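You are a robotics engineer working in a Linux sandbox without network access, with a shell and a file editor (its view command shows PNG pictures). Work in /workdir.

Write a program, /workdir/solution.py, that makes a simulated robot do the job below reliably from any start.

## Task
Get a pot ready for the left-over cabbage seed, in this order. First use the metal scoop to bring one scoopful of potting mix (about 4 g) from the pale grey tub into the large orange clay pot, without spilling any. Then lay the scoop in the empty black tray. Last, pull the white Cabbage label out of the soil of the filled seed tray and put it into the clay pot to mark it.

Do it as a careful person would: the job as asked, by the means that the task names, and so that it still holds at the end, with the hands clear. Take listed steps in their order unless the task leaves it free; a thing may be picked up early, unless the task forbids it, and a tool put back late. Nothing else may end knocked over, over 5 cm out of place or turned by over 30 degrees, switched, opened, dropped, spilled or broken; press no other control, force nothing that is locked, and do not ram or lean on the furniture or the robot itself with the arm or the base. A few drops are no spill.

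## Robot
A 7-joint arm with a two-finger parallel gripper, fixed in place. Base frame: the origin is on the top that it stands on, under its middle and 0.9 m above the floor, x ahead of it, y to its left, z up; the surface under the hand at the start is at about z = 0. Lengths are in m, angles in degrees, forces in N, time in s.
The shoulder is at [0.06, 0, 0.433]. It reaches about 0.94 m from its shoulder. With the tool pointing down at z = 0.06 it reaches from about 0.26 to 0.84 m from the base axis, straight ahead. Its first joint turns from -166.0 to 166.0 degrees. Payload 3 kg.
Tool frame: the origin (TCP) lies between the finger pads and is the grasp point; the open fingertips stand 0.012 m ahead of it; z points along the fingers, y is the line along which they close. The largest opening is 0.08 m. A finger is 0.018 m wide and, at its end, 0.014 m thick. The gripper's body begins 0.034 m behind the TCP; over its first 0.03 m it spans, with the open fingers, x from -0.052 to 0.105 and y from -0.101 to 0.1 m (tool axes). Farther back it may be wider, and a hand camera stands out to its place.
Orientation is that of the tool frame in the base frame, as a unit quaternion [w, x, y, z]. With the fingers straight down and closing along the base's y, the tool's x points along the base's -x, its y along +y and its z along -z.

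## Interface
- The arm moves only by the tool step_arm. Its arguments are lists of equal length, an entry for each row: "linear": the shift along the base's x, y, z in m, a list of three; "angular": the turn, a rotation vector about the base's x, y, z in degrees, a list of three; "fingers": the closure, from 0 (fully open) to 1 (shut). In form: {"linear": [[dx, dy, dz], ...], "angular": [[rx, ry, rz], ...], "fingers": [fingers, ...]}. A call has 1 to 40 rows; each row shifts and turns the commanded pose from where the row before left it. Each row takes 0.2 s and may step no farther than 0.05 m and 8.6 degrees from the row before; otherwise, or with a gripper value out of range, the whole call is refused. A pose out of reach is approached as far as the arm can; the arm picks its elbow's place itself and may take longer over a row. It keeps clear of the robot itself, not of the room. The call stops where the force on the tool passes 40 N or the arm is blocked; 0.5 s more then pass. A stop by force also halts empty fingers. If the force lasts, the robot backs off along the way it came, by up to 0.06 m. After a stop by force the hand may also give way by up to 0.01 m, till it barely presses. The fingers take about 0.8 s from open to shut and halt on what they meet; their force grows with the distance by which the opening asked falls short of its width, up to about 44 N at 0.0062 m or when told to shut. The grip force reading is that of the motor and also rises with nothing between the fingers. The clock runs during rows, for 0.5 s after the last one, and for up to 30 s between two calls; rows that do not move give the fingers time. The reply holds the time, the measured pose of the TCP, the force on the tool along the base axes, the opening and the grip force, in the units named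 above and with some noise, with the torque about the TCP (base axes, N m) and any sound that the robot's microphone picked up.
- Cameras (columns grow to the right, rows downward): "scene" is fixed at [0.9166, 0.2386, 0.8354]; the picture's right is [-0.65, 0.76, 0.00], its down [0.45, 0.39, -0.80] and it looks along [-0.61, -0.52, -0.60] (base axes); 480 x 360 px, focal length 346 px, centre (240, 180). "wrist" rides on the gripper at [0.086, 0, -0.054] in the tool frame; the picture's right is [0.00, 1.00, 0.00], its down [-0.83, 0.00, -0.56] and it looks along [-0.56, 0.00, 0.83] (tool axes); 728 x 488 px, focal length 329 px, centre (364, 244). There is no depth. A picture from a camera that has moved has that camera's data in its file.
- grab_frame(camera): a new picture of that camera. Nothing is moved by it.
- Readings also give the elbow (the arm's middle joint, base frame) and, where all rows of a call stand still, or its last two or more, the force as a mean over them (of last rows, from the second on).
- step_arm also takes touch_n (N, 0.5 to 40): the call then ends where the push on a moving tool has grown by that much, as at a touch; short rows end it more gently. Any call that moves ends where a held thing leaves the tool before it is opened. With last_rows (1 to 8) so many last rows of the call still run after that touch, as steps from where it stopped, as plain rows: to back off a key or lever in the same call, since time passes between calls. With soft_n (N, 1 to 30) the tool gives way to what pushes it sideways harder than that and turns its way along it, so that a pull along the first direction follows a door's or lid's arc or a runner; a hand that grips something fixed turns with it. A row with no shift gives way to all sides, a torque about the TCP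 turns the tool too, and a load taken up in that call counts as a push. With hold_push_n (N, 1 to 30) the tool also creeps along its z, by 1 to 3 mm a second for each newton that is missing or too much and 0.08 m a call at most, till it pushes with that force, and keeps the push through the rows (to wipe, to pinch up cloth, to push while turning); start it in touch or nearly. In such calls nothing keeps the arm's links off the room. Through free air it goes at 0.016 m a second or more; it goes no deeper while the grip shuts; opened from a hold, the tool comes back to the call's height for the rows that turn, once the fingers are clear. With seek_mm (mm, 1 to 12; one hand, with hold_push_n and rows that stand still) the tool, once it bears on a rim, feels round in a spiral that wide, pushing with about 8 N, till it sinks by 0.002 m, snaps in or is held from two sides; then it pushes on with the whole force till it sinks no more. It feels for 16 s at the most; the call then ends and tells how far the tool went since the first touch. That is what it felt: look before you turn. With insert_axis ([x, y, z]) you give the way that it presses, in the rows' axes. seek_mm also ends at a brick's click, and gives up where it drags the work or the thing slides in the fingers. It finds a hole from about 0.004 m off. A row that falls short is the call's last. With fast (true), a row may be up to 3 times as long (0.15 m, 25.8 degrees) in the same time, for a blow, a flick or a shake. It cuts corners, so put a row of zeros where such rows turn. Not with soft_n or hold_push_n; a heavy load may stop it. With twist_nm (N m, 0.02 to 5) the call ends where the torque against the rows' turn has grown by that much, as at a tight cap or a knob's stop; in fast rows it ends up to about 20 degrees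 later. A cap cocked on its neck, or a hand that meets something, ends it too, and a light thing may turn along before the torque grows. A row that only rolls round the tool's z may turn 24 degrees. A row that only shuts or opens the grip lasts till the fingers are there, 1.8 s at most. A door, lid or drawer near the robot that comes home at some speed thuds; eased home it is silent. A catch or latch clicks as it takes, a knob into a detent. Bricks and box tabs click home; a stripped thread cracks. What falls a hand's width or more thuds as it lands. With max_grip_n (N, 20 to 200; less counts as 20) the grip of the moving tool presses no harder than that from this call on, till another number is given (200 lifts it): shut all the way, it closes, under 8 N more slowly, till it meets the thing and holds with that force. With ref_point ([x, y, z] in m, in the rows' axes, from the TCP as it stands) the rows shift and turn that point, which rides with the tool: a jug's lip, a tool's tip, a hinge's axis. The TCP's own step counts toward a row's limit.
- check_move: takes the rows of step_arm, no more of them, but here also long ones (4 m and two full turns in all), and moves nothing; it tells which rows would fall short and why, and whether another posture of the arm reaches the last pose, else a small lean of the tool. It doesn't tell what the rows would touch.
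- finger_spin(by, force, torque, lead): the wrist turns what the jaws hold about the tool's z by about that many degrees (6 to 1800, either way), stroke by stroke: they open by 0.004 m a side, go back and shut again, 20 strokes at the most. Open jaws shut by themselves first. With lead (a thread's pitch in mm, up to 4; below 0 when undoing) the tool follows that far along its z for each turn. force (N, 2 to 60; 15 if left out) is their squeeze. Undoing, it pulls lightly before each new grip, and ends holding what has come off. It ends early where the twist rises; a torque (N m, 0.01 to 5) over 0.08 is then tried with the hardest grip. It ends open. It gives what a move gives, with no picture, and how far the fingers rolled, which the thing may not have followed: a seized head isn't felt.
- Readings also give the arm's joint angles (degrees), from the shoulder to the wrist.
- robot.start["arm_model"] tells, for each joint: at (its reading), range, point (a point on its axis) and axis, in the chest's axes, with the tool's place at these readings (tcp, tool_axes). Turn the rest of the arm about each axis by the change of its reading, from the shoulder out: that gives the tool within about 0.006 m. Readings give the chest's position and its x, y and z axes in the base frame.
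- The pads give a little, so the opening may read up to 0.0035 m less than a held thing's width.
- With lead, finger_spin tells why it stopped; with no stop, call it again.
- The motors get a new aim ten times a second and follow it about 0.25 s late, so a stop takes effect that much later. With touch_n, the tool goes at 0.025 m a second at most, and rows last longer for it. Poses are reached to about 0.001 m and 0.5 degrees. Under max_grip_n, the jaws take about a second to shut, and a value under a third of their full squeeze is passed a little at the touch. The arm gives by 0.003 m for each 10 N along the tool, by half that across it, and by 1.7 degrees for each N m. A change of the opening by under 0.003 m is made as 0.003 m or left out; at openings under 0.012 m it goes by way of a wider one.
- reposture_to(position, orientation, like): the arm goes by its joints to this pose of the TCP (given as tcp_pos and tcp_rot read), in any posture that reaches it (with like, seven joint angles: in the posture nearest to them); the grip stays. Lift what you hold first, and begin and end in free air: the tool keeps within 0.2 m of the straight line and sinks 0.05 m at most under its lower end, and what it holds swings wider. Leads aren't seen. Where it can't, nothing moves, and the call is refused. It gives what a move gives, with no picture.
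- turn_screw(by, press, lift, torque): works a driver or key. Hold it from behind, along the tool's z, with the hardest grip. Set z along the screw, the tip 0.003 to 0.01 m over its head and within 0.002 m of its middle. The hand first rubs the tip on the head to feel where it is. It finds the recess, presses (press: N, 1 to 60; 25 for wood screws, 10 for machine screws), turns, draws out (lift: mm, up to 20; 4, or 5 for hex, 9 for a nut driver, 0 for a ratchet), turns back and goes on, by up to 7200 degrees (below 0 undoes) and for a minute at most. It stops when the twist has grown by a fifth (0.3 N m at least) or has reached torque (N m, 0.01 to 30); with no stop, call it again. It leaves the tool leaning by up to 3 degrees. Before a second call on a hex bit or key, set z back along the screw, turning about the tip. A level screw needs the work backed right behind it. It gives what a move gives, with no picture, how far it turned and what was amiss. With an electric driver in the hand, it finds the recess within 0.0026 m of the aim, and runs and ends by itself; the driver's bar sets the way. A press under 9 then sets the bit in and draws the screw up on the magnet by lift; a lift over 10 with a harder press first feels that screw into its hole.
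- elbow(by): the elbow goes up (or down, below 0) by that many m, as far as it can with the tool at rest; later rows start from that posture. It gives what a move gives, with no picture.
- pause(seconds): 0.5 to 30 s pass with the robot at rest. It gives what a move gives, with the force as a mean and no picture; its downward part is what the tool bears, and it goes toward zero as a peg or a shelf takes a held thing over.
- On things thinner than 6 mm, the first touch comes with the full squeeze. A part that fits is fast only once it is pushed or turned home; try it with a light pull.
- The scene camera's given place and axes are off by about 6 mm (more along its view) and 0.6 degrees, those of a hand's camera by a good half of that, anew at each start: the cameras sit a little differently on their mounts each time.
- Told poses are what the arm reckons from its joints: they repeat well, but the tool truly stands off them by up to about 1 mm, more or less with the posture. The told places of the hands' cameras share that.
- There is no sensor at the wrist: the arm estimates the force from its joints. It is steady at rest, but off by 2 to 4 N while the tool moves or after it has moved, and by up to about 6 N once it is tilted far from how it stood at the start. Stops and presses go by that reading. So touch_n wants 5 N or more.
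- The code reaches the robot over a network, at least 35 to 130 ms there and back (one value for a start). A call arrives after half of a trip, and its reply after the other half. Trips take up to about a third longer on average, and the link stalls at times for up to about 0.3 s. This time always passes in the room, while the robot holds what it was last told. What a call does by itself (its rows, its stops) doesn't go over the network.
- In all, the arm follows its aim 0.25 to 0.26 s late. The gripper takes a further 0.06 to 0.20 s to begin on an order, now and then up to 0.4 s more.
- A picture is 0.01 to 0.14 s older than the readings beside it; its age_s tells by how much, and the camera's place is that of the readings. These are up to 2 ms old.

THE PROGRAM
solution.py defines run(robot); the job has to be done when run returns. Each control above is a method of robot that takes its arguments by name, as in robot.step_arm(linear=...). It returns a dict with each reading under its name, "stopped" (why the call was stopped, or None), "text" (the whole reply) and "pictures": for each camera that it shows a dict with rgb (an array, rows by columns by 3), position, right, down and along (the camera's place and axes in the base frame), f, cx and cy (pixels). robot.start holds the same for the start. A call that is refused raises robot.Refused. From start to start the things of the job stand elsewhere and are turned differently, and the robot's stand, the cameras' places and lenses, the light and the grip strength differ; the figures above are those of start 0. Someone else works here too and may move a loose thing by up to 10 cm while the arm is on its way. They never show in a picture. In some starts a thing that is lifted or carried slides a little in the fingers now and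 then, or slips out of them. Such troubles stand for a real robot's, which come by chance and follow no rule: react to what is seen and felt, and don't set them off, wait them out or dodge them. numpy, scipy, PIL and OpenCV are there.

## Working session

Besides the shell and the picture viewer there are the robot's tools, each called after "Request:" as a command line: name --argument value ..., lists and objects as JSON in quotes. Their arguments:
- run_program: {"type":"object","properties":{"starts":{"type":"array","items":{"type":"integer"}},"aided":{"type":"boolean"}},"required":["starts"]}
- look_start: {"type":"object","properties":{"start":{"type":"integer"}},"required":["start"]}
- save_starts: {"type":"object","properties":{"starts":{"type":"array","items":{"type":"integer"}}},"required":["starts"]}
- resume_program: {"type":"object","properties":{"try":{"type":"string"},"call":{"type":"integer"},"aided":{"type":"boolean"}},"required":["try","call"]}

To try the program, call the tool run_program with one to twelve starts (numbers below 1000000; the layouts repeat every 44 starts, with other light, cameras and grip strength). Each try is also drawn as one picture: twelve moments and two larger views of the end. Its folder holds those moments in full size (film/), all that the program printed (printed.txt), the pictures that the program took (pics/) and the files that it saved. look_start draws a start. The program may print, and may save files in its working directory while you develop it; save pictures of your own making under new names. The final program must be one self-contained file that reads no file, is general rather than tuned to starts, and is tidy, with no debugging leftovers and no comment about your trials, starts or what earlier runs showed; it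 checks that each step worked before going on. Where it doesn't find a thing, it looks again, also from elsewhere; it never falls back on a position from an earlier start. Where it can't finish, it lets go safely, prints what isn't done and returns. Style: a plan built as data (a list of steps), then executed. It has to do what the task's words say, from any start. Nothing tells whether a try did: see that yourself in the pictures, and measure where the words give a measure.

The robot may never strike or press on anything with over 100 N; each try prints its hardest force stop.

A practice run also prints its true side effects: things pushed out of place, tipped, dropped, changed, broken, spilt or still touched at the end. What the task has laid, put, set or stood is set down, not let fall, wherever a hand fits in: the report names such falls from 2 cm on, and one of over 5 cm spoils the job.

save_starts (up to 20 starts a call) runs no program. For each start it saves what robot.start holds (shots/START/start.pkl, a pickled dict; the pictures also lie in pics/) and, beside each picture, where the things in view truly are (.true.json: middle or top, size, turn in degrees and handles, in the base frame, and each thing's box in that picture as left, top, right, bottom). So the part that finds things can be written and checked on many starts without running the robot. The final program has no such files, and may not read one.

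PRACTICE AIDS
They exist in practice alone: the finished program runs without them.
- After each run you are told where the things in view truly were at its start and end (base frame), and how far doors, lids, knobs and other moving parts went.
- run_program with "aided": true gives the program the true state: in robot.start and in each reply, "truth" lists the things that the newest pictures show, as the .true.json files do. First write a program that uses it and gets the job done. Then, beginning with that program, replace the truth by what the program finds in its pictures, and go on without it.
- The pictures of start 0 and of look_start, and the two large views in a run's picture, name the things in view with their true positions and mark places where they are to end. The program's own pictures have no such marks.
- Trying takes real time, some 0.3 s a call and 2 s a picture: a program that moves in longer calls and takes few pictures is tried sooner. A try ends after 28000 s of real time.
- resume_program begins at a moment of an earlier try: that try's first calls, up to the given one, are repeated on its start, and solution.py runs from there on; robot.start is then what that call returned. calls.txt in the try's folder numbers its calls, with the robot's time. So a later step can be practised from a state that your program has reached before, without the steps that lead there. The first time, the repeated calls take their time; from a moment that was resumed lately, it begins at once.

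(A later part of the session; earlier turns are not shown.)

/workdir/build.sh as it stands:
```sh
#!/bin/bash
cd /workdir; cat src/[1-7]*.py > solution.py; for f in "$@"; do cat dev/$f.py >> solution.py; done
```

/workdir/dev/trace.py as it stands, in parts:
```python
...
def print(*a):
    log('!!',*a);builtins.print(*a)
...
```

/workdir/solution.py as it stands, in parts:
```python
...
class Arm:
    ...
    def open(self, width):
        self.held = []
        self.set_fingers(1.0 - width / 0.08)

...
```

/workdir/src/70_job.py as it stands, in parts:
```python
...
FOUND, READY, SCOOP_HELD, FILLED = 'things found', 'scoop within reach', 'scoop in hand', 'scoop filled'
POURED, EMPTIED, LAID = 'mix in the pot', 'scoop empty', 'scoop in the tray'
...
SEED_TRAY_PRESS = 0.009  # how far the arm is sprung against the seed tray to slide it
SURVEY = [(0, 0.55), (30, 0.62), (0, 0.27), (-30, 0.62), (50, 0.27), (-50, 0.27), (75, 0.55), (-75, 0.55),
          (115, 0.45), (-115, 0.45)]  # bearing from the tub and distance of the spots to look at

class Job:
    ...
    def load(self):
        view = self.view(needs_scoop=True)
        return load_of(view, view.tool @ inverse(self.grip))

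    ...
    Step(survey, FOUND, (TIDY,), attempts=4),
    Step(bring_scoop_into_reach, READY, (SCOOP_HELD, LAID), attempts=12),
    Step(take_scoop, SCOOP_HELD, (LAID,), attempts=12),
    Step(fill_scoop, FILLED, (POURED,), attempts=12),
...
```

```bash
cd /workdir && python3 - <<'E'
def sub(f,a,b):
    s=open(f).read();assert s.count(a)==1,(f,a,s.count(a));open(f,'w').write(s.replace(a,b))
sub('src/70_job.py','''SURVEY = [(0, 0.55), (30, 0.62), (0, 0.27), (-30, 0.62), (50, 0.27), (-50, 0.27), (75, 0.55), (-75, 0.55),
          (115, 0.45), (-115, 0.45)]''','''SURVEY = [(0, 0.55), (30, 0.62), (0, 0.27), (-30, 0.62), (0, 0.68), (50, 0.27), (-50, 0.27), (75, 0.55),
          (-75, 0.55), (115, 0.45), (-115, 0.45)]''')
sub('src/70_job.py',"(SCOOP_HELD, LAID), attempts=12)","(SCOOP_HELD, LAID), attempts=20)")
sub('src/70_job.py',"SCOOP_HELD, (LAID,), attempts=12)","SCOOP_HELD, (LAID,), attempts=20)")
E
./build.sh && python3 - <<'E'
import ast,re,collections
s=open('/workdir/solution.py').read();t=ast.parse(s)
words=collections.Counter(re.findall(r'[A-Za-z_][A-Za-z_0-9]*',s))
names=[n.name for n in ast.walk(t) if isinstance(n,(ast.FunctionDef,ast.ClassDef))]
names+=[x.id for n in t.body if isinstance(n,ast.Assign) for y in n.targets for x in ast.walk(y) if isinstance(x,ast.Name)]
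names+=[a.name for n in t.body if isinstance(n,(ast.Import,ast.ImportFrom)) for a in n.names]
print('unused:',[n for n in names if words[n]<2 and not n.startswith('__')],'longest line',max(map(len,s.splitlines())))
E
grep -n -B3 -A1 "^# -----" solution.py | grep -v -E "^[0-9]+-$" | grep -v "^--" | cut -c1-90 | head -30; tail -52 solution.py; cp solution.py dev/final_v3.py
```

```text
unused: ['numpy'] longest line 120
14-from scipy.spatial.transform import Rotation
17:# ---------------------------------------------------------------- poses (4 x 4 matrice
84-    return np.array([np.cos(np.radians(degrees)), np.sin(np.radians(degrees)), 0.0])
87:# ---------------------------------------------------------------- the things of the jo
125-LABEL_BALLS = np.array([(0, y, z, 0.001) for y in (-0.012, 0.012) for z in np.linspace
128:# ---------------------------------------------------------------- the arm's shape and
205-            for out, z, r in ((0.007, 0.003, 0.009), (0.012, -0.02, 0.012))]
208:# ---------------------------------------------------------------- room for the arm
269-    return least
272:# ---------------------------------------------------------------- planning and moving
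545-            return True
548:# ---------------------------------------------------------------- pictures
633-        return self.fields[tint]
636:# ---------------------------------------------------------------- finding things by t
913-    return longest / view.focal * np.linalg.norm(view.camera[:3, 3] - pot[:3, 3]) > 0.
916:# ---------------------------------------------------------------- grips and paths
1139-    tools = np.array([scene['pot'] @ shift(z=height) @ tool for height, tool in choic
1140-    return Moves(lifted(tools, 0.17, 0.08, 0.02, 0), np.array([height * 40 for height
1141-                 finger_balls(opening) + riding(LABEL_BALLS, grip), gap=0.005, room=7
1142:# ---------------------------------------------------------------- what the robot kno
1303-        self.arm.open(0.044)
1306:# ---------------------------------------------------------------- the steps
1582-    job.arm.rise()
1585:# ---------------------------------------------------------------- the plan
# ---------------------------------------------------------------- the plan

@dataclass(frozen=True)
class Step:
    """An action and the fact that it brings about. The first step whose fact is missing is the next to run."""
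    action: object
    result: str
    needless_after: tuple = ()
    attempts: int = 6


PLAN = [
    Step(survey, FOUND, (TIDY,), attempts=4),
    Step(bring_scoop_into_reach, READY, (SCOOP_HELD, LAID), attempts=20),
    Step(take_scoop, SCOOP_HELD, (LAID,), attempts=20),
    Step(fill_scoop, FILLED, (POURED,), attempts=12),
    Step(pour_into_pot, POURED),
    Step(finish_pouring, EMPTIED),
    Step(lay_scoop, LAID),
    Step(bring_label_into_reach, LABEL_READY, (LABEL_HELD, PLANTED), attempts=8),
    Step(pull_label, LABEL_HELD, (PLANTED,), attempts=8),
    Step(put_label_in_pot, PLANTED, attempts=8),
    Step(check_label, MARKED),
    Step(restore_seed_tray, TIDY, attempts=4),
    Step(move_clear, CLEAR),
]


def open_steps(job):
    return [step for step in PLAN if not job.facts & {step.result, *step.needless_after}]


def run(robot):
    job, tried = Job(robot), Counter()
    while steps := open_steps(job):
        step = steps[0]
        if tried[step] == step.attempts:
            with suppress(Setback, robot.Refused):
                let_go(job)
                if FOUND in job.facts:
                    restore_seed_tray(job)
            print('Not done:', ', '.join(step.result for step in steps))
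            return
        tried[step] += 1
        try:
            step.action(job)
            job.facts.add(step.result)
        except (Setback, robot.Refused) as trouble:
            print(f'{step.action.__name__}: {trouble}')
            with suppress(Setback, robot.Refused):
                recover(job, trouble)
    print('Done.')
```

Request:
run_program --starts '[6600,6645,6695,6742,6789,6835,6882,6929,6976,7023,7073,7124]'

```text
start 6600: the program ran to its end; ended at 627 s after 535 calls; force stops 0; side effects: none; picture: runs/048_start6600/film.png
truly, at the start (base frame, m): potting scoop middle [0.328, 0.006, 0.021], turned 102.0 degrees; potting mix tub middle [0.397, -0.303, 0.056], turned -98.0 degrees; clay plant pot middle [0.376, -0.776, 0.07], turned 163.0 degrees; spare flat middle [0.09, -0.45, 0.029], turned -90.0 degrees; cabbage label middle [0.785, -0.512, 0.09], turned -81.0 degrees
truly, at the end (base frame, m): potting scoop middle [0.093, -0.443, 0.025], turned -89.0 degrees; potting mix tub middle [0.397, -0.303, 0.056], turned -98.0 degrees; clay plant pot middle [0.376, -0.776, 0.07], turned 163.0 degrees; spare flat middle [0.09, -0.45, 0.029], turned -90.0 degrees; cabbage label middle [0.59, -0.728, 0.006], turned -54.0 degrees; cabbage cell insert middle [0.702, -0.286, 0.043], turned -81.0 degrees
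truly, parts that move: wand valve turns from 0 (shut) to 90 (open) degrees: -0 at the start, -0 to -0 on the way, -0 at the end
put_label_in_pot: it slipped out of the fingers
bring_label_into_reach: the label is not to be seen
bring_label_into_reach: the label is not to be seen
bring_label_into_reach: the label is not to be seen
bring_label_into_reach: the label is not to be seen
bring_label_into_reach: the label is not to be seen
bring_label_into_reach: the label is not to be seen
bring_label_into_reach: the label is not to be seen
Not done: label within reach, label in hand, label put into the pot, label seen in the pot, seed tray in its place, hand clear

start 6645: the program ran to its end; ended at 284 s after 184 calls; force stops 0; side effects: none; picture: runs/048_start6645/film.png
truly, at the start (base frame, m): potting scoop middle [0.211, 0.186, 0.021], turned -139.0 degrees; potting mix tub middle [0.579, 0.231, 0.056], turned 104.0 degrees; clay plant pot middle [0.901, 0.241, 0.07], turned -89.0 degrees; spare flat middle [0.6, -0.06, 0.029], turned 0.0 degrees; cabbage label middle [0.662, 0.635, 0.09], turned 9.0 degrees; cabbage cell insert middle [0.435, 0.552, 0.043], turned 9.0 degrees
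truly, at the end (base frame, m): potting scoop middle [0.519, -0.058, 0.025], turned 0.0 degrees; potting mix tub middle [0.579, 0.231, 0.056], turned 104.0 degrees; clay plant pot middle [0.901, 0.241, 0.07], turned -89.0 degrees; spare flat middle [0.6, -0.06, 0.029], turned 0.0 degrees; cabbage label middle [0.898, 0.239, 0.031], turned 172.0 degrees; green plant pot middle [0.95, 0.05, 0.044], turned 0.0 degrees
truly, parts that move: wand valve turns from 0 (shut) to 90 (open) degrees: -0 at the start, -0 to -0 on the way, -0 at the end
Done.

start 6695: the program ran to its end; ended at 706 s after 519 calls; force stops 0; side effects: none; picture: runs/048_start6695/film.png
truly, at the start (base frame, m): potting scoop middle [0.196, 0.154, 0.021], turned 116.0 degrees; potting mix tub middle [0.576, 0.241, 0.056], turned 18.0 degrees; clay plant pot middle [0.865, 0.239, 0.07], turned 110.0 degrees; spare flat middle [0.6, -0.06, 0.029], turned 0.0 degrees; cabbage label middle [0.662, 0.635, 0.09], turned 9.0 degrees
truly, at the end (base frame, m): potting scoop middle [0.519, -0.056, 0.025], turned 0.0 degrees; potting mix tub middle [0.576, 0.241, 0.056], turned 19.0 degrees; clay plant pot middle [0.865, 0.239, 0.07], turned 110.0 degrees; spare flat middle [0.6, -0.06, 0.029], turned 0.0 degrees; cabbage cell insert middle [0.434, 0.552, 0.043], turned 9.0 degrees
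truly, parts that move: wand valve turns from 0 (shut) to 90 (open) degrees: -0 at the start, -0 to -0 on the way, -0 at the end
pull_label: the label is wedged in the soil
Done.

start 6742: the program ran to its end; ended at 260 s after 186 calls; force stops 0; side effects: none; picture: runs/048_start6742/film.png
truly, at the start (base frame, m): potting scoop middle [0.286, -0.025, 0.021], turned 18.0 degrees; potting mix tub middle [0.485, -0.263, 0.056], turned -56.0 degrees; clay plant pot middle [0.745, -0.457, 0.07], turned 109.0 degrees; spare flat middle [0.311, -0.467, 0.029], turned -45.0 degrees; cabbage label middle [0.847, -0.018, 0.09], turned -36.0 degrees; cabbage cell insert middle [0.627, 0.083, 0.043], turned -36.0 degrees
truly, at the end (base frame, m): potting scoop middle [0.248, -0.41, 0.025], turned -45.0 degrees; potting mix tub middle [0.485, -0.263, 0.056], turned -56.0 degrees; clay plant pot middle [0.745, -0.457, 0.07], turned 109.0 degrees; spare flat middle [0.311, -0.467, 0.029], turned -45.0 degrees; cabbage label middle [0.733, -0.437, 0.047], turned 125.0 degrees; green plant pot middle [0.637, -0.636, 0.044], turned -45.0 degrees; watering wand middle [0.885, -0.654, 0.058], turned -45.0 degrees
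truly, parts that move: wand valve turns from 0 (shut) to 90 (open) degrees: -0 at the start, -0 to -0 on the way, -0 at the end
bring_scoop_into_reach: the scoop was not where it had been
Done.

start 6789: the program ran to its end; ended at 353 s after 237 calls; force stops 0; side effects: none; picture: runs/048_start6789/film.png
truly, at the start (base frame, m): potting scoop middle [0.329, 0.105, 0.021], turned 10.0 degrees; potting mix tub middle [0.594, -0.068, 0.056], turned -37.0 degrees; clay plant pot middle [0.792, -0.271, 0.07], turned -119.0 degrees; spare flat middle [0.382, -0.325, 0.029], turned -45.0 degrees; cabbage label middle [0.917, 0.123, 0.09], turned -36.0 degrees
truly, at the end (base frame, m): potting scoop middle [0.375, -0.326, 0.025], turned -45.0 degrees; potting mix tub middle [0.594, -0.068, 0.056], turned -37.0 degrees; clay plant pot middle [0.792, -0.271, 0.07], turned -119.0 degrees; spare flat middle [0.382, -0.325, 0.029], turned -45.0 degrees; cabbage label middle [0.794, -0.267, 0.029], turned 15.0 degrees
truly, parts that move: wand valve turns from 0 (shut) to 90 (open) degrees: -0 at the start, -0 to -0 on the way, -0 at the end
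Done.

start 6835: the program ran to its end; ended at 418 s after 284 calls; force stops 0; side effects: none; picture: runs/048_start6835/film.png
truly, at the start (base frame, m): potting scoop middle [0.315, 0.062, 0.021], turned 144.0 degrees; potting mix tub middle [0.394, -0.435, 0.056], turned 167.0 degrees; clay plant pot middle [0.396, -0.75, 0.07], turned -5.0 degrees; spare flat middle [0.09, -0.45, 0.029], turned -90.0 degrees; cabbage label middle [0.785, -0.512, 0.09], turned -81.0 degrees
truly, at the end (base frame, m): potting scoop middle [0.089, -0.406, 0.025], turned -90.0 degrees; potting mix tub middle [0.394, -0.435, 0.056], turned 167.0 degrees; clay plant pot middle [0.396, -0.75, 0.07], turned -5.0 degrees; spare flat middle [0.09, -0.45, 0.029], turned -90.0 degrees; cabbage label middle [0.398, -0.751, 0.035], turned 9.0 degrees; green plant pot middle [0.2, -0.8, 0.044], turned -90.0 degrees
truly, parts that move: wand valve turns from 0 (shut) to 90 (open) degrees: -0 at the start, -0 to -0 on the way, -0 at the end
take_scoop: it slipped out of the fingers
take_scoop: it slipped out of the fingers
Done.

start 6882: the program ran to its end; ended at 322 s after 230 calls; force stops 0; side effects: none; picture: runs/048_start6882/film.png
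truly, at the start (base frame, m): potting scoop middle [0.271, 0.044, 0.021], turned 93.0 degrees; potting mix tub middle [0.585, 0.183, 0.056], turned 73.0 degrees; clay plant pot middle [0.915, 0.204, 0.07], turned -56.0 degrees; spare flat middle [0.6, -0.11, 0.029], turned 0.0 degrees; cabbage label middle [0.662, 0.585, 0.09], turned 9.0 degrees
truly, at the end (base frame, m): potting scoop middle [0.518, -0.108, 0.025], turned 0.0 degrees; potting mix tub middle [0.585, 0.183, 0.056], turned 73.0 degrees; clay plant pot middle [0.915, 0.204, 0.07], turned -56.0 degrees; spare flat middle [0.6, -0.11, 0.029], turned 0.0 degrees; cabbage label middle [0.919, 0.202, 0.029], turned -78.0 degrees; green plant pot middle [0.95, 0.0, 0.044], turned 0.0 degrees
truly, parts that move: wand valve turns from 0 (shut) to 90 (open) degrees: -0 at the start, -0 to -0 on the way, -0 at the end
Done.

start 6929: the program ran to its end; ended at 552 s after 387 calls; force stops 0; side effects: none; picture: runs/048_start6929/film.png
truly, at the start (base frame, m): potting scoop middle [0.21, -0.023, 0.021], turned 101.0 degrees; potting mix tub middle [0.345, -0.484, 0.056], turned -86.0 degrees; clay plant pot middle [0.304, -0.698, 0.07], turned 169.0 degrees; spare flat middle [0.04, -0.5, 0.029], turned -90.0 degrees; cabbage label middle [0.735, -0.562, 0.09], turned -81.0 degrees
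truly, at the end (base frame, m): potting scoop middle [0.037, -0.414, 0.025], turned -90.0 degrees; potting mix tub middle [0.345, -0.484, 0.056], turned -86.0 degrees; clay plant pot middle [0.304, -0.698, 0.07], turned 169.0 degrees; spare flat middle [0.04, -0.5, 0.029], turned -90.0 degrees; cabbage cell insert middle [0.655, -0.34, 0.043], turned -81.0 degrees
pull_label: the label is wedged in the soil
Done.

start 6976: the program ran to its end; ended at 404 s after 294 calls; force stops 0; side effects: none; picture: runs/048_start6976/film.png
truly, at the start (base frame, m): potting scoop middle [0.185, -0.078, 0.021], turned -129.0 degrees; potting mix tub middle [0.55, -0.365, 0.056], turned 122.0 degrees; clay plant pot middle [0.741, -0.462, 0.07], turned 129.0 degrees; spare flat middle [0.382, -0.537, 0.029], turned -45.0 degrees; cabbage label middle [0.917, -0.089, 0.09], turned -36.0 degrees
truly, at the end (base frame, m): potting scoop middle [0.407, -0.512, 0.025], turned 150.0 degrees; potting mix tub middle [0.55, -0.365, 0.056], turned 122.0 degrees; clay plant pot middle [0.741, -0.462, 0.07], turned 129.0 degrees; spare flat middle [0.382, -0.537, 0.029], turned -45.0 degrees; cabbage label middle [0.741, -0.46, 0.034], turned 128.0 degrees; cabbage cell insert middle [0.702, 0.008, 0.043], turned -36.0 degrees
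truly, parts that move: wand valve turns from 0 (shut) to 90 (open) degrees: -0 at the start, -0 to -0 on the way, -0 at the end
pull_label: the label is wedged in the soil
Done.

start 7023: the program ran to its end; ended at 317 s after 228 calls; force stops 0; side effects: none; picture: runs/048_start7023/film.png
truly, at the start (base frame, m): potting scoop middle [0.308, 0.034, 0.021], turned -103.0 degrees; potting mix tub middle [0.37, -0.4, 0.056], turned -90.0 degrees; clay plant pot middle [0.381, -0.599, 0.07], turned 25.0 degrees; spare flat middle [0.09, -0.45, 0.029], turned -90.0 degrees; cabbage label middle [0.785, -0.512, 0.09], turned -81.0 degrees
truly, at the end (base frame, m): potting scoop middle [0.088, -0.406, 0.025], turned -103.0 degrees; potting mix tub middle [0.37, -0.4, 0.056], turned -90.0 degrees; clay plant pot middle [0.381, -0.599, 0.07], turned 25.0 degrees; spare flat middle [0.09, -0.45, 0.029], turned -90.0 degrees; cabbage label middle [0.38, -0.595, 0.029], turned 57.0 degrees
pull_label: the label is wedged in the soil
Done.

start 7073: the program ran to its end; ended at 378 s after 263 calls; force stops 0; side effects: none; picture: runs/048_start7073/film.png
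truly, at the start (base frame, m): potting scoop middle [0.279, 0.222, 0.021], turned -149.0 degrees; potting mix tub middle [0.53, 0.219, 0.056], turned -6.0 degrees; clay plant pot middle [0.827, 0.173, 0.07], turned -122.0 degrees; spare flat middle [0.55, -0.11, 0.029], turned 0.0 degrees; cabbage label middle [0.612, 0.585, 0.09], turned 9.0 degrees
truly, at the end (base frame, m): potting scoop middle [0.468, -0.145, 0.025], turned 15.0 degrees; potting mix tub middle [0.53, 0.219, 0.056], turned -6.0 degrees; clay plant pot middle [0.827, 0.173, 0.07], turned -122.0 degrees; spare flat middle [0.55, -0.11, 0.029], turned 0.0 degrees; cabbage label middle [0.824, 0.177, 0.03], turned 75.0 degrees; green plant pot middle [0.9, 0.0, 0.044], turned 0.0 degrees; watering wand middle [1.089, 0.163, 0.058], turned 0.0 degrees
truly, parts that move: wand valve turns from 0 (shut) to 90 (open) degrees: -0 at the start, -0 to -0 on the way, -0 at the end
Done.

start 7124: the program ran to its end; ended at 220 s after 146 calls; force stops 0; side effects: none; picture: runs/048_start7124/film.png
truly, at the start (base frame, m): potting scoop middle [0.358, 0.002, 0.021], turned -109.0 degrees; potting mix tub middle [0.378, -0.467, 0.056], turned 24.0 degrees; clay plant pot middle [0.452, -0.76, 0.07], turned -113.0 degrees; spare flat middle [0.09, -0.45, 0.029], turned -90.0 degrees; cabbage label middle [0.785, -0.512, 0.09], turned -81.0 degrees
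truly, at the end (base frame, m): potting mix tub middle [0.378, -0.467, 0.056], turned 24.0 degrees; clay plant pot middle [0.452, -0.76, 0.07], turned -113.0 degrees; spare flat middle [0.09, -0.45, 0.029], turned -90.0 degrees; cabbage label middle [0.453, -0.759, 0.037], turned -9.0 degrees; wand valve middle [0.647, -0.957, 0.054], turned to -0.0 degrees (shut 0.0, open 90.0); green plant pot middle [0.2, -0.8, 0.044], turned -90.0 degrees; watering wand middle [0.362, -0.989, 0.058], turned -90.0 degrees
truly, parts that move: wand valve turns from 0 (shut) to 90 (open) degrees: -0 at the start, -0 to -0 on the way, -0 at the end
Done.
```

```bash
cd /workdir && ls runs/048_start6600/film | tr '\n' ' '; python3 - <<'E'
import glob,json,numpy as np
F=sorted(glob.glob('/workdir/runs/048_start6600/pics/*_wrist.json'))
C=[l.split() for l in open('/workdir/runs/048_start6600/calls.txt')]
G=[c for c in C if c[3]=='grab_frame']
print(len(F),len(G))
for i in range(24,48):
    j=json.load(open(F[i]));print(i,'call',G[i-1][0],G[i-1][1],np.round(j['position'],2).tolist(),end=' | ')
E
```

```text
00_0s.png 01_21s.png 02_51s.png 03_89s.png 04_117s.png 05_150s.png 06_188s.png 07_240s.png 08_299s.png 09_416s.png 10_516s.png 11_627s.png 113 112
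24 call 98 146.9 [0.56, -0.2, 0.35] | 25 call 101 149.7 [0.56, -0.2, 0.35] | 26 call 104 152.5 [0.56, -0.19, 0.35] | 27 call 107 155.4 [0.56, -0.2, 0.35] | 28 call 110 158.2 [0.56, -0.2, 0.35] | 29 call 113 161.5 [0.56, -0.2, 0.35] | 30 call 116 164.7 [0.56, -0.2, 0.35] | 31 call 121 169.0 [0.51, -0.23, 0.27] | 32 call 124 173.3 [0.51, -0.23, 0.29] | 33 call 130 189.0 [0.55, -0.2, 0.26] | 34 call 132 190.3 [0.55, -0.2, 0.26] | 35 call 137 196.8 [0.51, -0.23, 0.26] | 36 call 140 200.4 [0.4, -0.3, 0.34] | 37 call 146 214.8 [0.56, -0.2, 0.35] | 38 call 149 217.6 [0.56, -0.2, 0.35] | 39 call 152 220.6 [0.56, -0.19, 0.35] | 40 call 157 228.2 [0.46, -0.66, 0.29] | 41 call 160 232.5 [0.46, -0.67, 0.32] | 42 call 166 246.7 [0.49, -0.63, 0.29] | 43 call 170 250.3 [0.39, -0.64, 0.29] | 44 call 173 254.6 [0.39, -0.64, 0.32] | 45 call 179 268.9 [0.4, -0.59, 0.28] | 46 call 184 278.3 [0.09, -0.52, 0.28] | 47 call 187 283.4 [0.09, -0.52, 0.2] | 
```

View /workdir/runs/048_start6600/film.png

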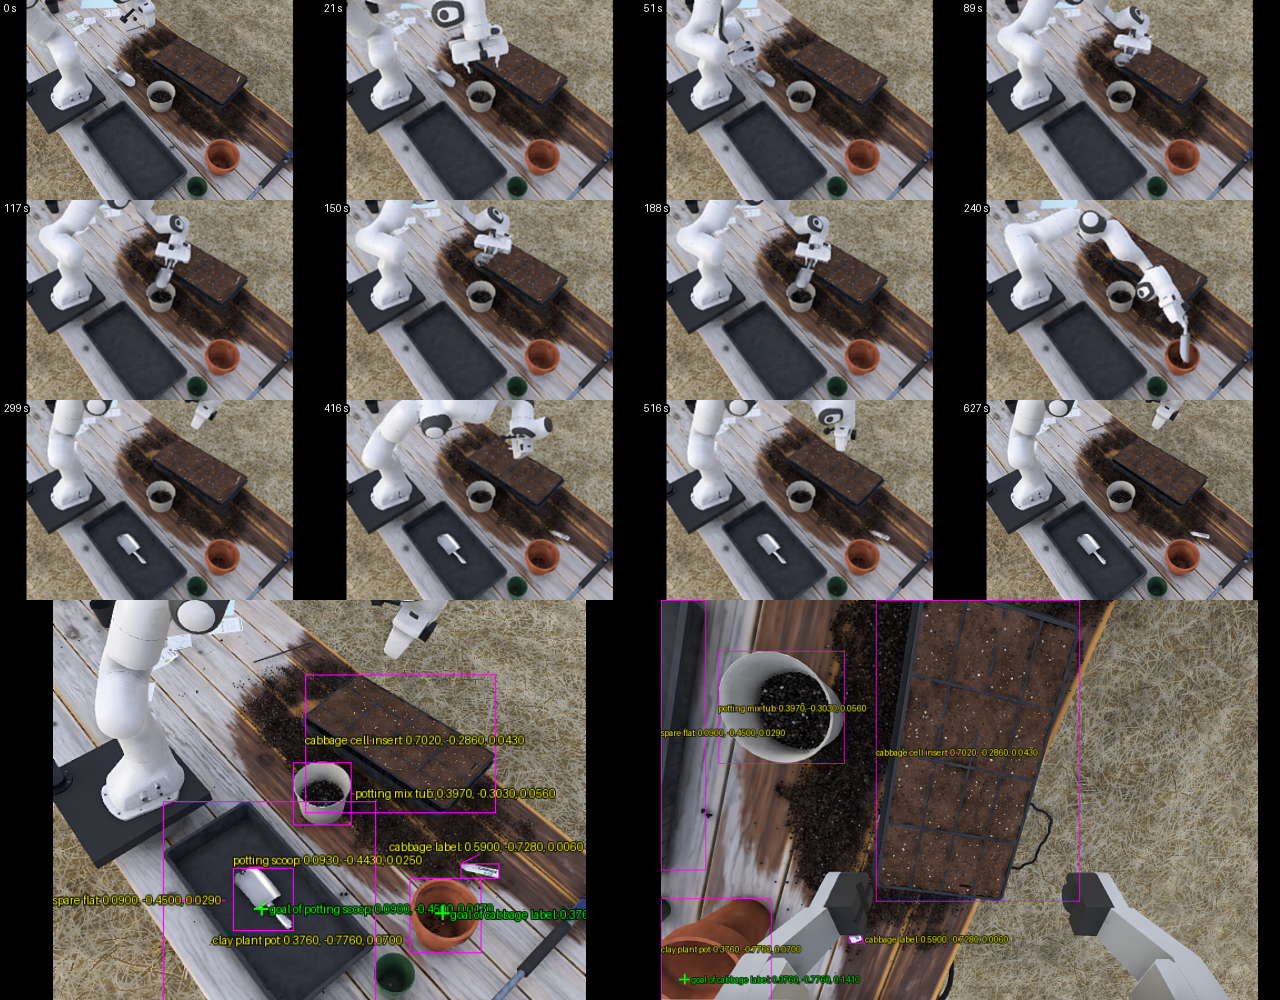

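```bash
cd /workdir && python3 - <<'E'
import glob,json,numpy as np
F=sorted(glob.glob('/workdir/runs/048_start6600/pics/*_wrist.json'))
C=[l.split() for l in open('/workdir/runs/048_start6600/calls.txt')]
G=[c for c in C if c[3]=='grab_frame']
for i in range(52,66):
    j=json.load(open(F[i]));print(i,'call',G[i-1][0],G[i-1][1],np.round(j['position'],2).tolist(),end=' | ')
print();print(' '.join('%s:%s:%s'%(c[0],c[1],c[3][:4]) for c in C[222:290]))
E
grep -l "found fallen label.*e\(0\.[789]\|1\.\)" runs/*/log.txt | head; head -c 1200 dev/exp8.py
```

```text
52 call 213 312.4 [0.76, -0.35, 0.29] | 53 call 218 320.4 [0.62, -0.54, 0.29] | 54 call 223 325.2 [0.62, -0.32, 0.26] | 55 call 234 343.2 [0.58, -0.23, 0.55] | 56 call 239 347.2 [0.61, -0.27, 0.38] | 57 call 244 350.3 [0.51, -0.41, 0.38] | 58 call 249 353.8 [0.63, -0.4, 0.29] | 59 call 254 357.4 [0.74, -0.33, 0.29] | 60 call 259 362.8 [0.6, -0.53, 0.29] | 61 call 264 366.3 [0.66, -0.52, 0.18] | 62 call 278 388.9 [0.59, -0.23, 0.55] | 63 call 283 392.3 [0.61, -0.27, 0.38] | 64 call 288 395.4 [0.51, -0.41, 0.38] | 65 call 293 401.2 [0.55, -0.56, 0.38] | 
223:325.2:grab 224:326.6:step 225:331.1:step 226:333.3:step 227:335.7:step 228:337.4:step 229:338.6:step 230:338.9:chec 231:341.9:step 232:342.0:chec 233:343.1:paus 234:343.2:grab 235:343.8:chec 236:346.0:step 237:346.1:chec 238:347.1:paus 239:347.2:grab 240:347.7:chec 241:349.1:step 242:349.2:chec 243:350.3:paus 244:350.3:grab 245:350.8:chec 246:352.6:step 247:352.7:chec 248:353.8:paus 249:353.8:grab 250:354.2:chec 251:356.2:step 252:356.3:chec 253:357.4:paus 254:357.4:grab 255:357.8:chec 256:361.6:step 257:361.7:chec 258:362.8:paus 259:362.8:grab 260:363.9:chec 261:365.1:step 262:365.2:chec 263:366.2:paus 264:366.3:grab 265:367.6:step 266:370.5:step 267:371.7:step 268:374.7:step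 269:375.5:step 270:376.8:chec 271:379.9:step 272:381.1:step 273:382.9:step 274:383.3:chec 275:387.6:step 276:387.7:chec 277:388.8:paus 278:388.9:grab 279:389.5:chec 280:391.1:step 281:391.1:chec 282:392.2:paus 283:392.3:grab 284:392.8:chec 285:394.2:step 286:394.2:chec 287:395.3:paus 288:395.4:grab 289:396.0:chec 290:400.0:step
runs/031_start29/log.txt


def run(robot):
    job = resumed(robot, S29)
    spot = placed((0.628, 0.596, 0.082), -141)
    for target, swing in ((0, 0), (0, 45)):
        job.look_at(spot[:3, 3], swing, 0.1, 0.25)
    tools = np.array([spot @ shift(0, 0, 0.013) @ turn('y', x) @ turn('z', flip) @ DOWN for x in (-15, 15) for flip in (0, 180)])
    moves = Moves(lifted(tools, 0.08, 0.012, 0))
    keys = moves[job.travel(moves)]
    job.view()
    job.arm.open(0.04)
    job.reach_down(keys[1:2])
    job.arm.move(lifted(keys[2], -0.008), 0.002, touch_n=6)
    job.arm.aim = job.arm.pose
    job.view()
    job.arm.note(robot.step_arm(**{**job.arm.rows([job.arm.aim]), 'fingers': [1 - 0.021 / 0.08]}))
    job.arm.fingers = 1 - 0.021 / 0.08
    job.view()
    job.arm.move(keys[:1], 0.01)
    job.view()
    print(job.arm.opening, job.arm.reading['finger_force'])
```

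```bash
cd /workdir && cmp solution.py dev/final_v3.py && echo same && wc -l solution.py src/* && ls -d */ && ls runs 2>/dev/null | tail -15; cat dev/ends.py; cat dev/proof.py
```

```text
same
  1636 solution.py
    86 src/10_geom.py
    41 src/15_things.py
   144 src/20_arm.py
   276 src/30_motion.py
    88 src/40_views.py
   280 src/50_find.py
   226 src/60_moves.py
   495 src/70_job.py
  3272 total
dev/
pics/
runs/
shots/
src/
start0/
046_start4638
047_start4497
047_start4638
048_start6600
048_start6645
048_start6695
048_start6742
048_start6789
048_start6835
048_start6882
048_start6929
048_start6976
048_start7023
048_start7073
048_start7124
"""ends.py RUNNO starts... : the two large end views of each try"""
import sys,cv2,numpy as np
ims=[]
for s in sys.argv[2:]:
    im=cv2.imread('/workdir/runs/%s_start%s/film.png'%(sys.argv[1],s))[600:]
    im=np.hstack([im[:,50:590],im[:,660:1260]]);im=cv2.resize(im,None,fx=.75,fy=.75,interpolation=cv2.INTER_AREA)
    cv2.putText(im,s,(4,24),0,.9,(0,0,255),2);ims.append(im)
if len(ims)%2:ims.append(ims[0]*0)
cv2.imwrite('/tmp/m.png',np.vstack([np.hstack(ims[i:i+2]) for i in range(0,len(ims),2)]))
"""proof.py RUN: for each try, the last weighing picture and the last picture into the pot"""
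import sys,glob,json,re,cv2,numpy as np
exec(''.join(open(f).read() for f in sorted(glob.glob('/workdir/src/[1-7]*.py'))))
def pic(f):
    j=json.load(open(f[:-4]+'.json'));j=j.get('camera',j) if isinstance(j.get('camera'),dict) else j
    j['rgb']=cv2.imread(f)[...,::-1];return j
tiles=[]
for d in sorted(glob.glob('/workdir/runs/%s_start*'%sys.argv[1]),key=lambda d:int(d.split('start')[1])):
    F=sorted(glob.glob(d+'/pics/*_wrist.png'));P=[pic(f) for f in F]
    white=white_of(P[1]);mount=camera_mount(View(P[1],white,np.eye(4)))
    V=[View(p,white,mount) for p in P]
    # weighing pictures: fingers near level, high
    W=[i for i,v in enumerate(V) if abs(v.tool[2,2])<.35 and v.tool[2,3]>.15 and i>4]
    grip=handle_grip(.05,57,0,180);loads=[]
    for i in W[::-1]:
        fit=scoop_in_hand(V[i].hide_robot(.021),grip)
        if fit.edge>.55 and -35<np.degrees(np.arcsin(-fit.pose[2,0]))<-22:
            if loads and i!=loads[-1][0]-1:break
            loads.append((i,load_of(V[i],fit.pose)[0]))
    g=np.mean(sorted(l for _,l in loads)[-3:]) if loads else 0
    a=P[loads[0][0] if loads else 0]['rgb'][0:330,199:529]
    best=None
    for i in range(len(V)-1,len(V)-6,-1):
        m=(V[i].tinted(orange)>.8).astype(np.uint8);n,_,st,c=cv2.connectedComponentsWithStats(m)
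        if n<2:continue
        k=1+st[1:,4].argmax();x,y,w,h,ar=st[k]
        if x>3 and x+w<725 and ar>9000 and abs(w/h-1)<.9:best=(i,x,y,w,h);break
    i,x,y,w,h=best or (len(V)-1,0,0,728,488);s=max(w,h)
    b=np.zeros((s,s,3),np.uint8);b[:h,:w]=P[i]['rgb'][y:y+h,x:x+w]
    b=(255*(b/255.)**.6).astype(np.uint8)
    t=np.hstack([cv2.resize(np.ascontiguousarray(q),(270,270),interpolation=cv2.INTER_AREA) for q in(a,b)])[...,::-1].copy()
    cv2.putText(t,'%s %.1f g'%(d.split('start')[1],g),(4,18),0,.6,(0,255,255),2);tiles.append(t);print(d.split('start')[1],'%.2f'%g,end='; ')
while len(tiles)%3:tiles.append(tiles[0]*0)
cv2.imwrite('/tmp/m.png',np.vstack([np.hstack(tiles[i:i+3]) for i in range(0,len(tiles),3)]))
```

```bash
cd /workdir && python3 dev/proof.py 048 && cp /tmp/m.png /tmp/proof048.png && python3 dev/ends.py 048 6695 6929 7124 6976 && cp /tmp/m.png /tmp/ends048.png
```

```text
6600 3.63; 6645 4.32; 6695 4.68; 6742 4.35; 6789 4.68; 6835 3.99; 6882 4.17; 6929 4.47; 6976 3.95; 7023 2.96; 7073 3.51; 7124 3.86; 
```

View /tmp/proof048.png

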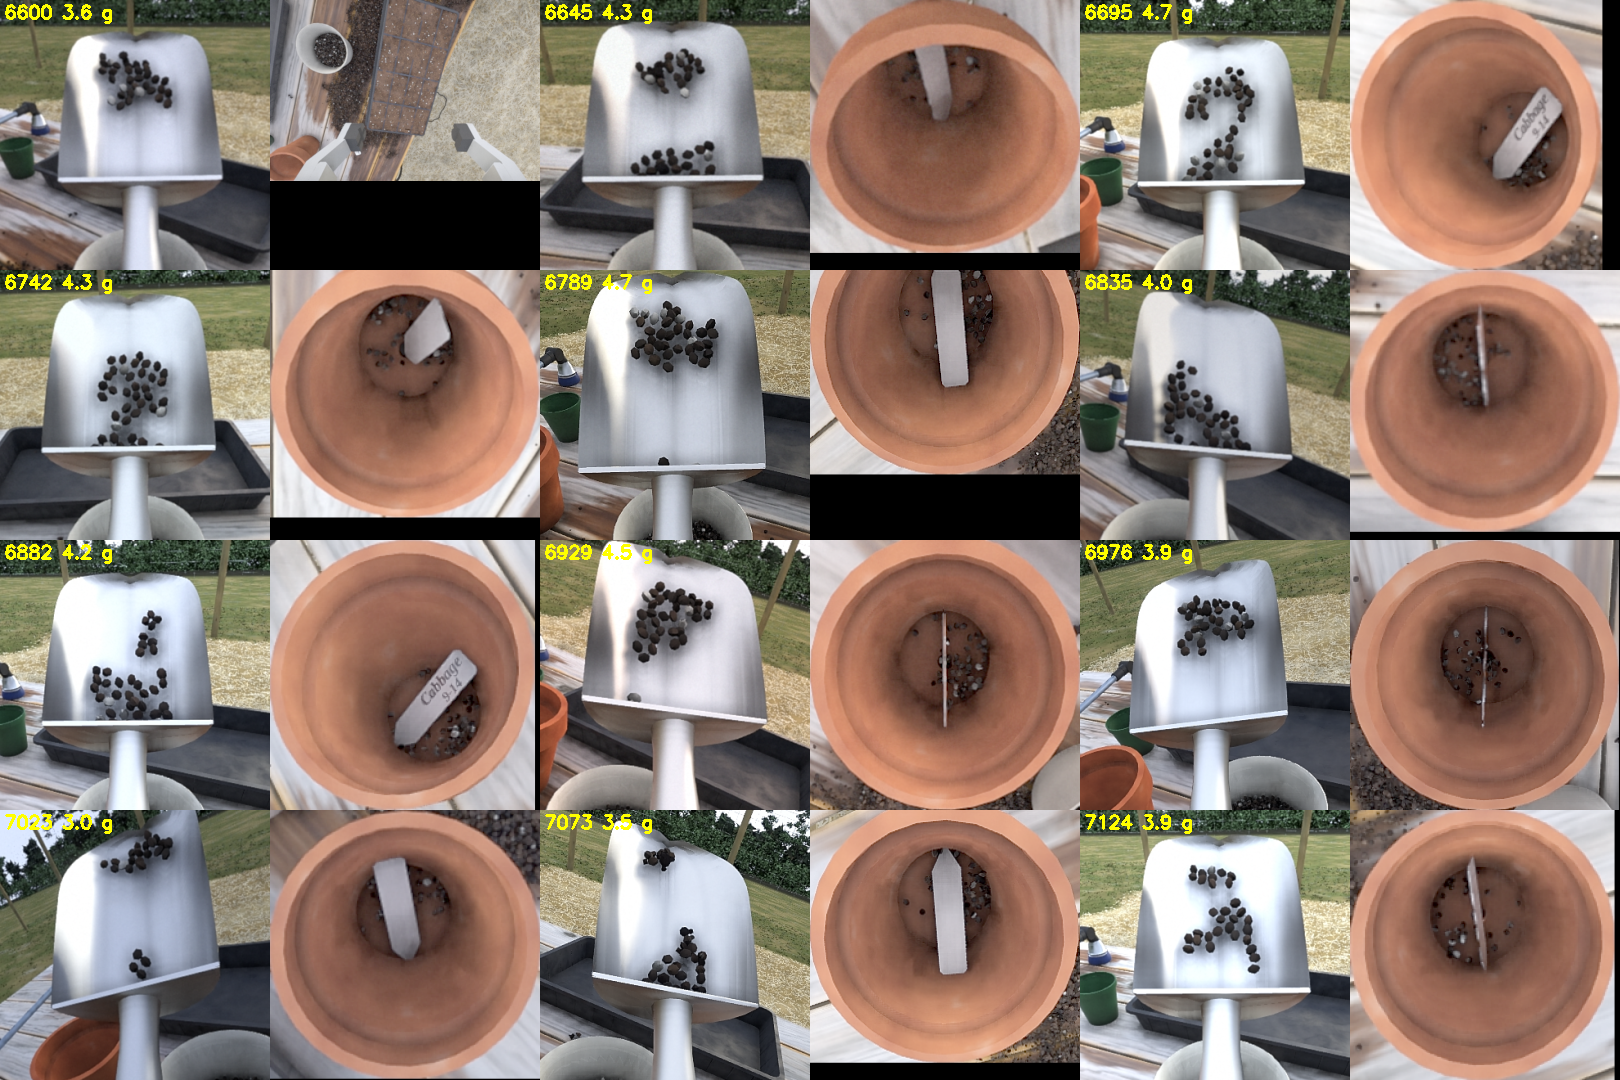

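View /tmp/ends048.png

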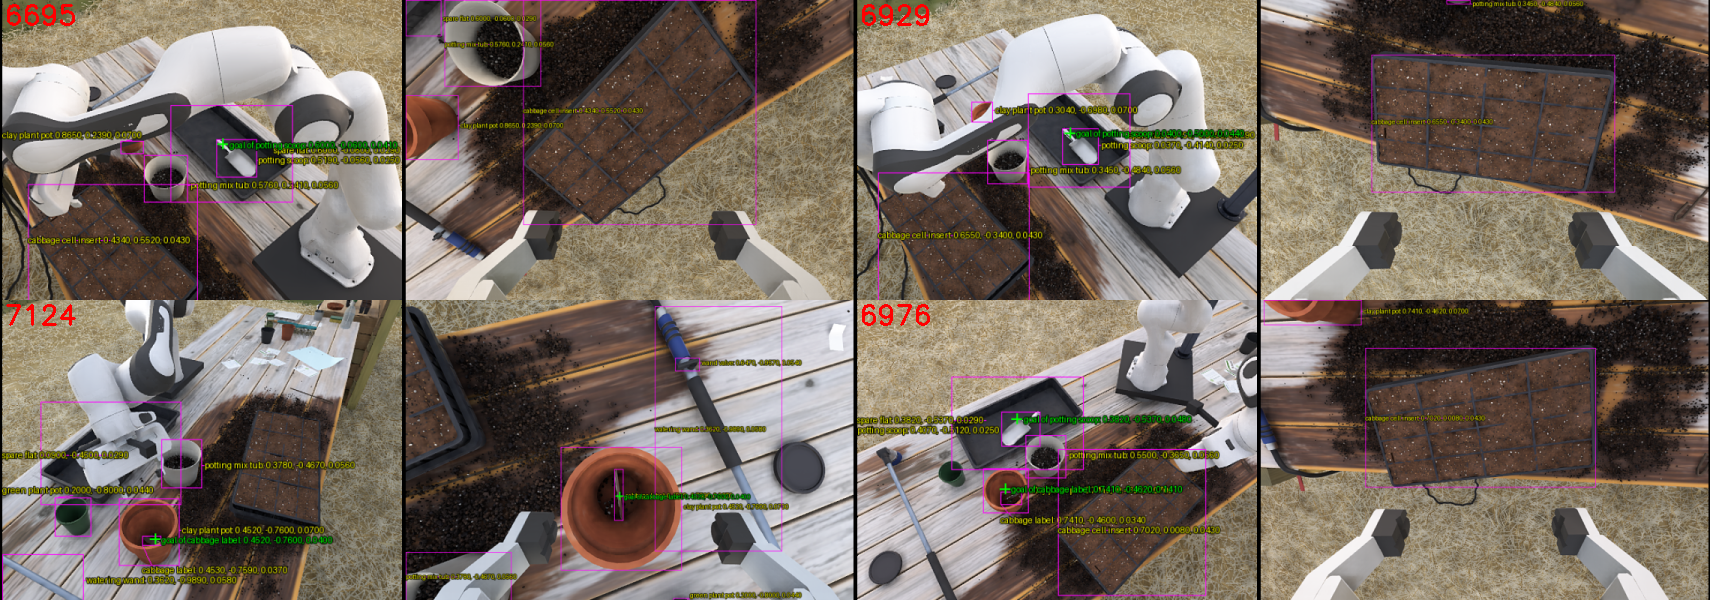

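```bash
cd /workdir && cat runs/048_start7023/printed.txt; echo; ls runs/048_start7023/pics/*_wrist.png | wc -l; cat runs/048_start7124/printed.txt;  ls runs/048_start7124/pics/*_wrist.png | xargs -n1 basename | tr '\n' ' '; echo;  ls runs/048_start7023/pics/*_wrist.png | xargs -n1 basename | tr '\n' ' '; cat dev/pic.py; ls runs/048_start7023
```

```text
pull_label: the label is wedged in the soil
Done.

50
Done.
000_wrist.png 001_wrist.png 003_wrist.png 009_wrist.png 015_wrist.png 021_wrist.png 027_wrist.png 034_wrist.png 040_wrist.png 045_wrist.png 051_wrist.png 058_wrist.png 062_wrist.png 070_wrist.png 073_wrist.png 077_wrist.png 080_wrist.png 084_wrist.png 090_wrist.png 093_wrist.png 102_wrist.png 108_wrist.png 111_wrist.png 118_wrist.png 124_wrist.png 129_wrist.png 135_wrist.png 140_wrist.png 146_wrist.png 152_wrist.png 163_wrist.png 167_wrist.png 175_wrist.png 
000_wrist.png 001_wrist.png 003_wrist.png 009_wrist.png 015_wrist.png 021_wrist.png 027_wrist.png 034_wrist.png 040_wrist.png 045_wrist.png 051_wrist.png 058_wrist.png 061_wrist.png 069_wrist.png 072_wrist.png 076_wrist.png 079_wrist.png 083_wrist.png 088_wrist.png 092_wrist.png 100_wrist.png 102_wrist.png 108_wrist.png 111_wrist.png 118_wrist.png 122_wrist.png 125_wrist.png 128_wrist.png 132_wrist.png 137_wrist.png 141_wrist.png 148_wrist.png 154_wrist.png 157_wrist.png 164_wrist.png 170_wrist.png 175_wrist.png 180_wrist.png 186_wrist.png 191_wrist.png 198_wrist.png 212_wrist.png 217_wrist.png 223_wrist.png 228_wrist.png 233_wrist.png 239_wrist.png 250_wrist.png 253_wrist.png 261_wrist.png """pic.py run cols scale crop(x0,y0,x1,y1 or -) n... : montage of a run's wrist pictures by PIC number"""
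import sys,glob,cv2,numpy as np
run,cols,sc,cr=sys.argv[1],int(sys.argv[2]),float(sys.argv[3]),sys.argv[4]
ims=[]
for a in sys.argv[5:]:
    if '_' in a: run=a;continue
    F=sorted(glob.glob('/workdir/runs/%s/pics/*_wrist.png'%run));im=cv2.imread(F[int(a)])
    if cr!='-':x0,y0,x1,y1=map(int,cr.split(','));im=im[y0:y1,x0:x1]
    im=cv2.resize(im,None,fx=sc,fy=sc,interpolation=cv2.INTER_AREA if sc<1 else cv2.INTER_CUBIC)
    cv2.putText(im,run.replace('start','')+' '+a,(4,14),0,.45,(0,255,255),1);ims.append(im)
while len(ims)%cols: ims.append(ims[0]*0)
cv2.imwrite('/tmp/m.png',np.vstack([np.hstack(ims[i:i+cols]) for i in range(0,len(ims),cols)]))
calls.txt
film
film.png
pics
printed.txt
solution.py
```

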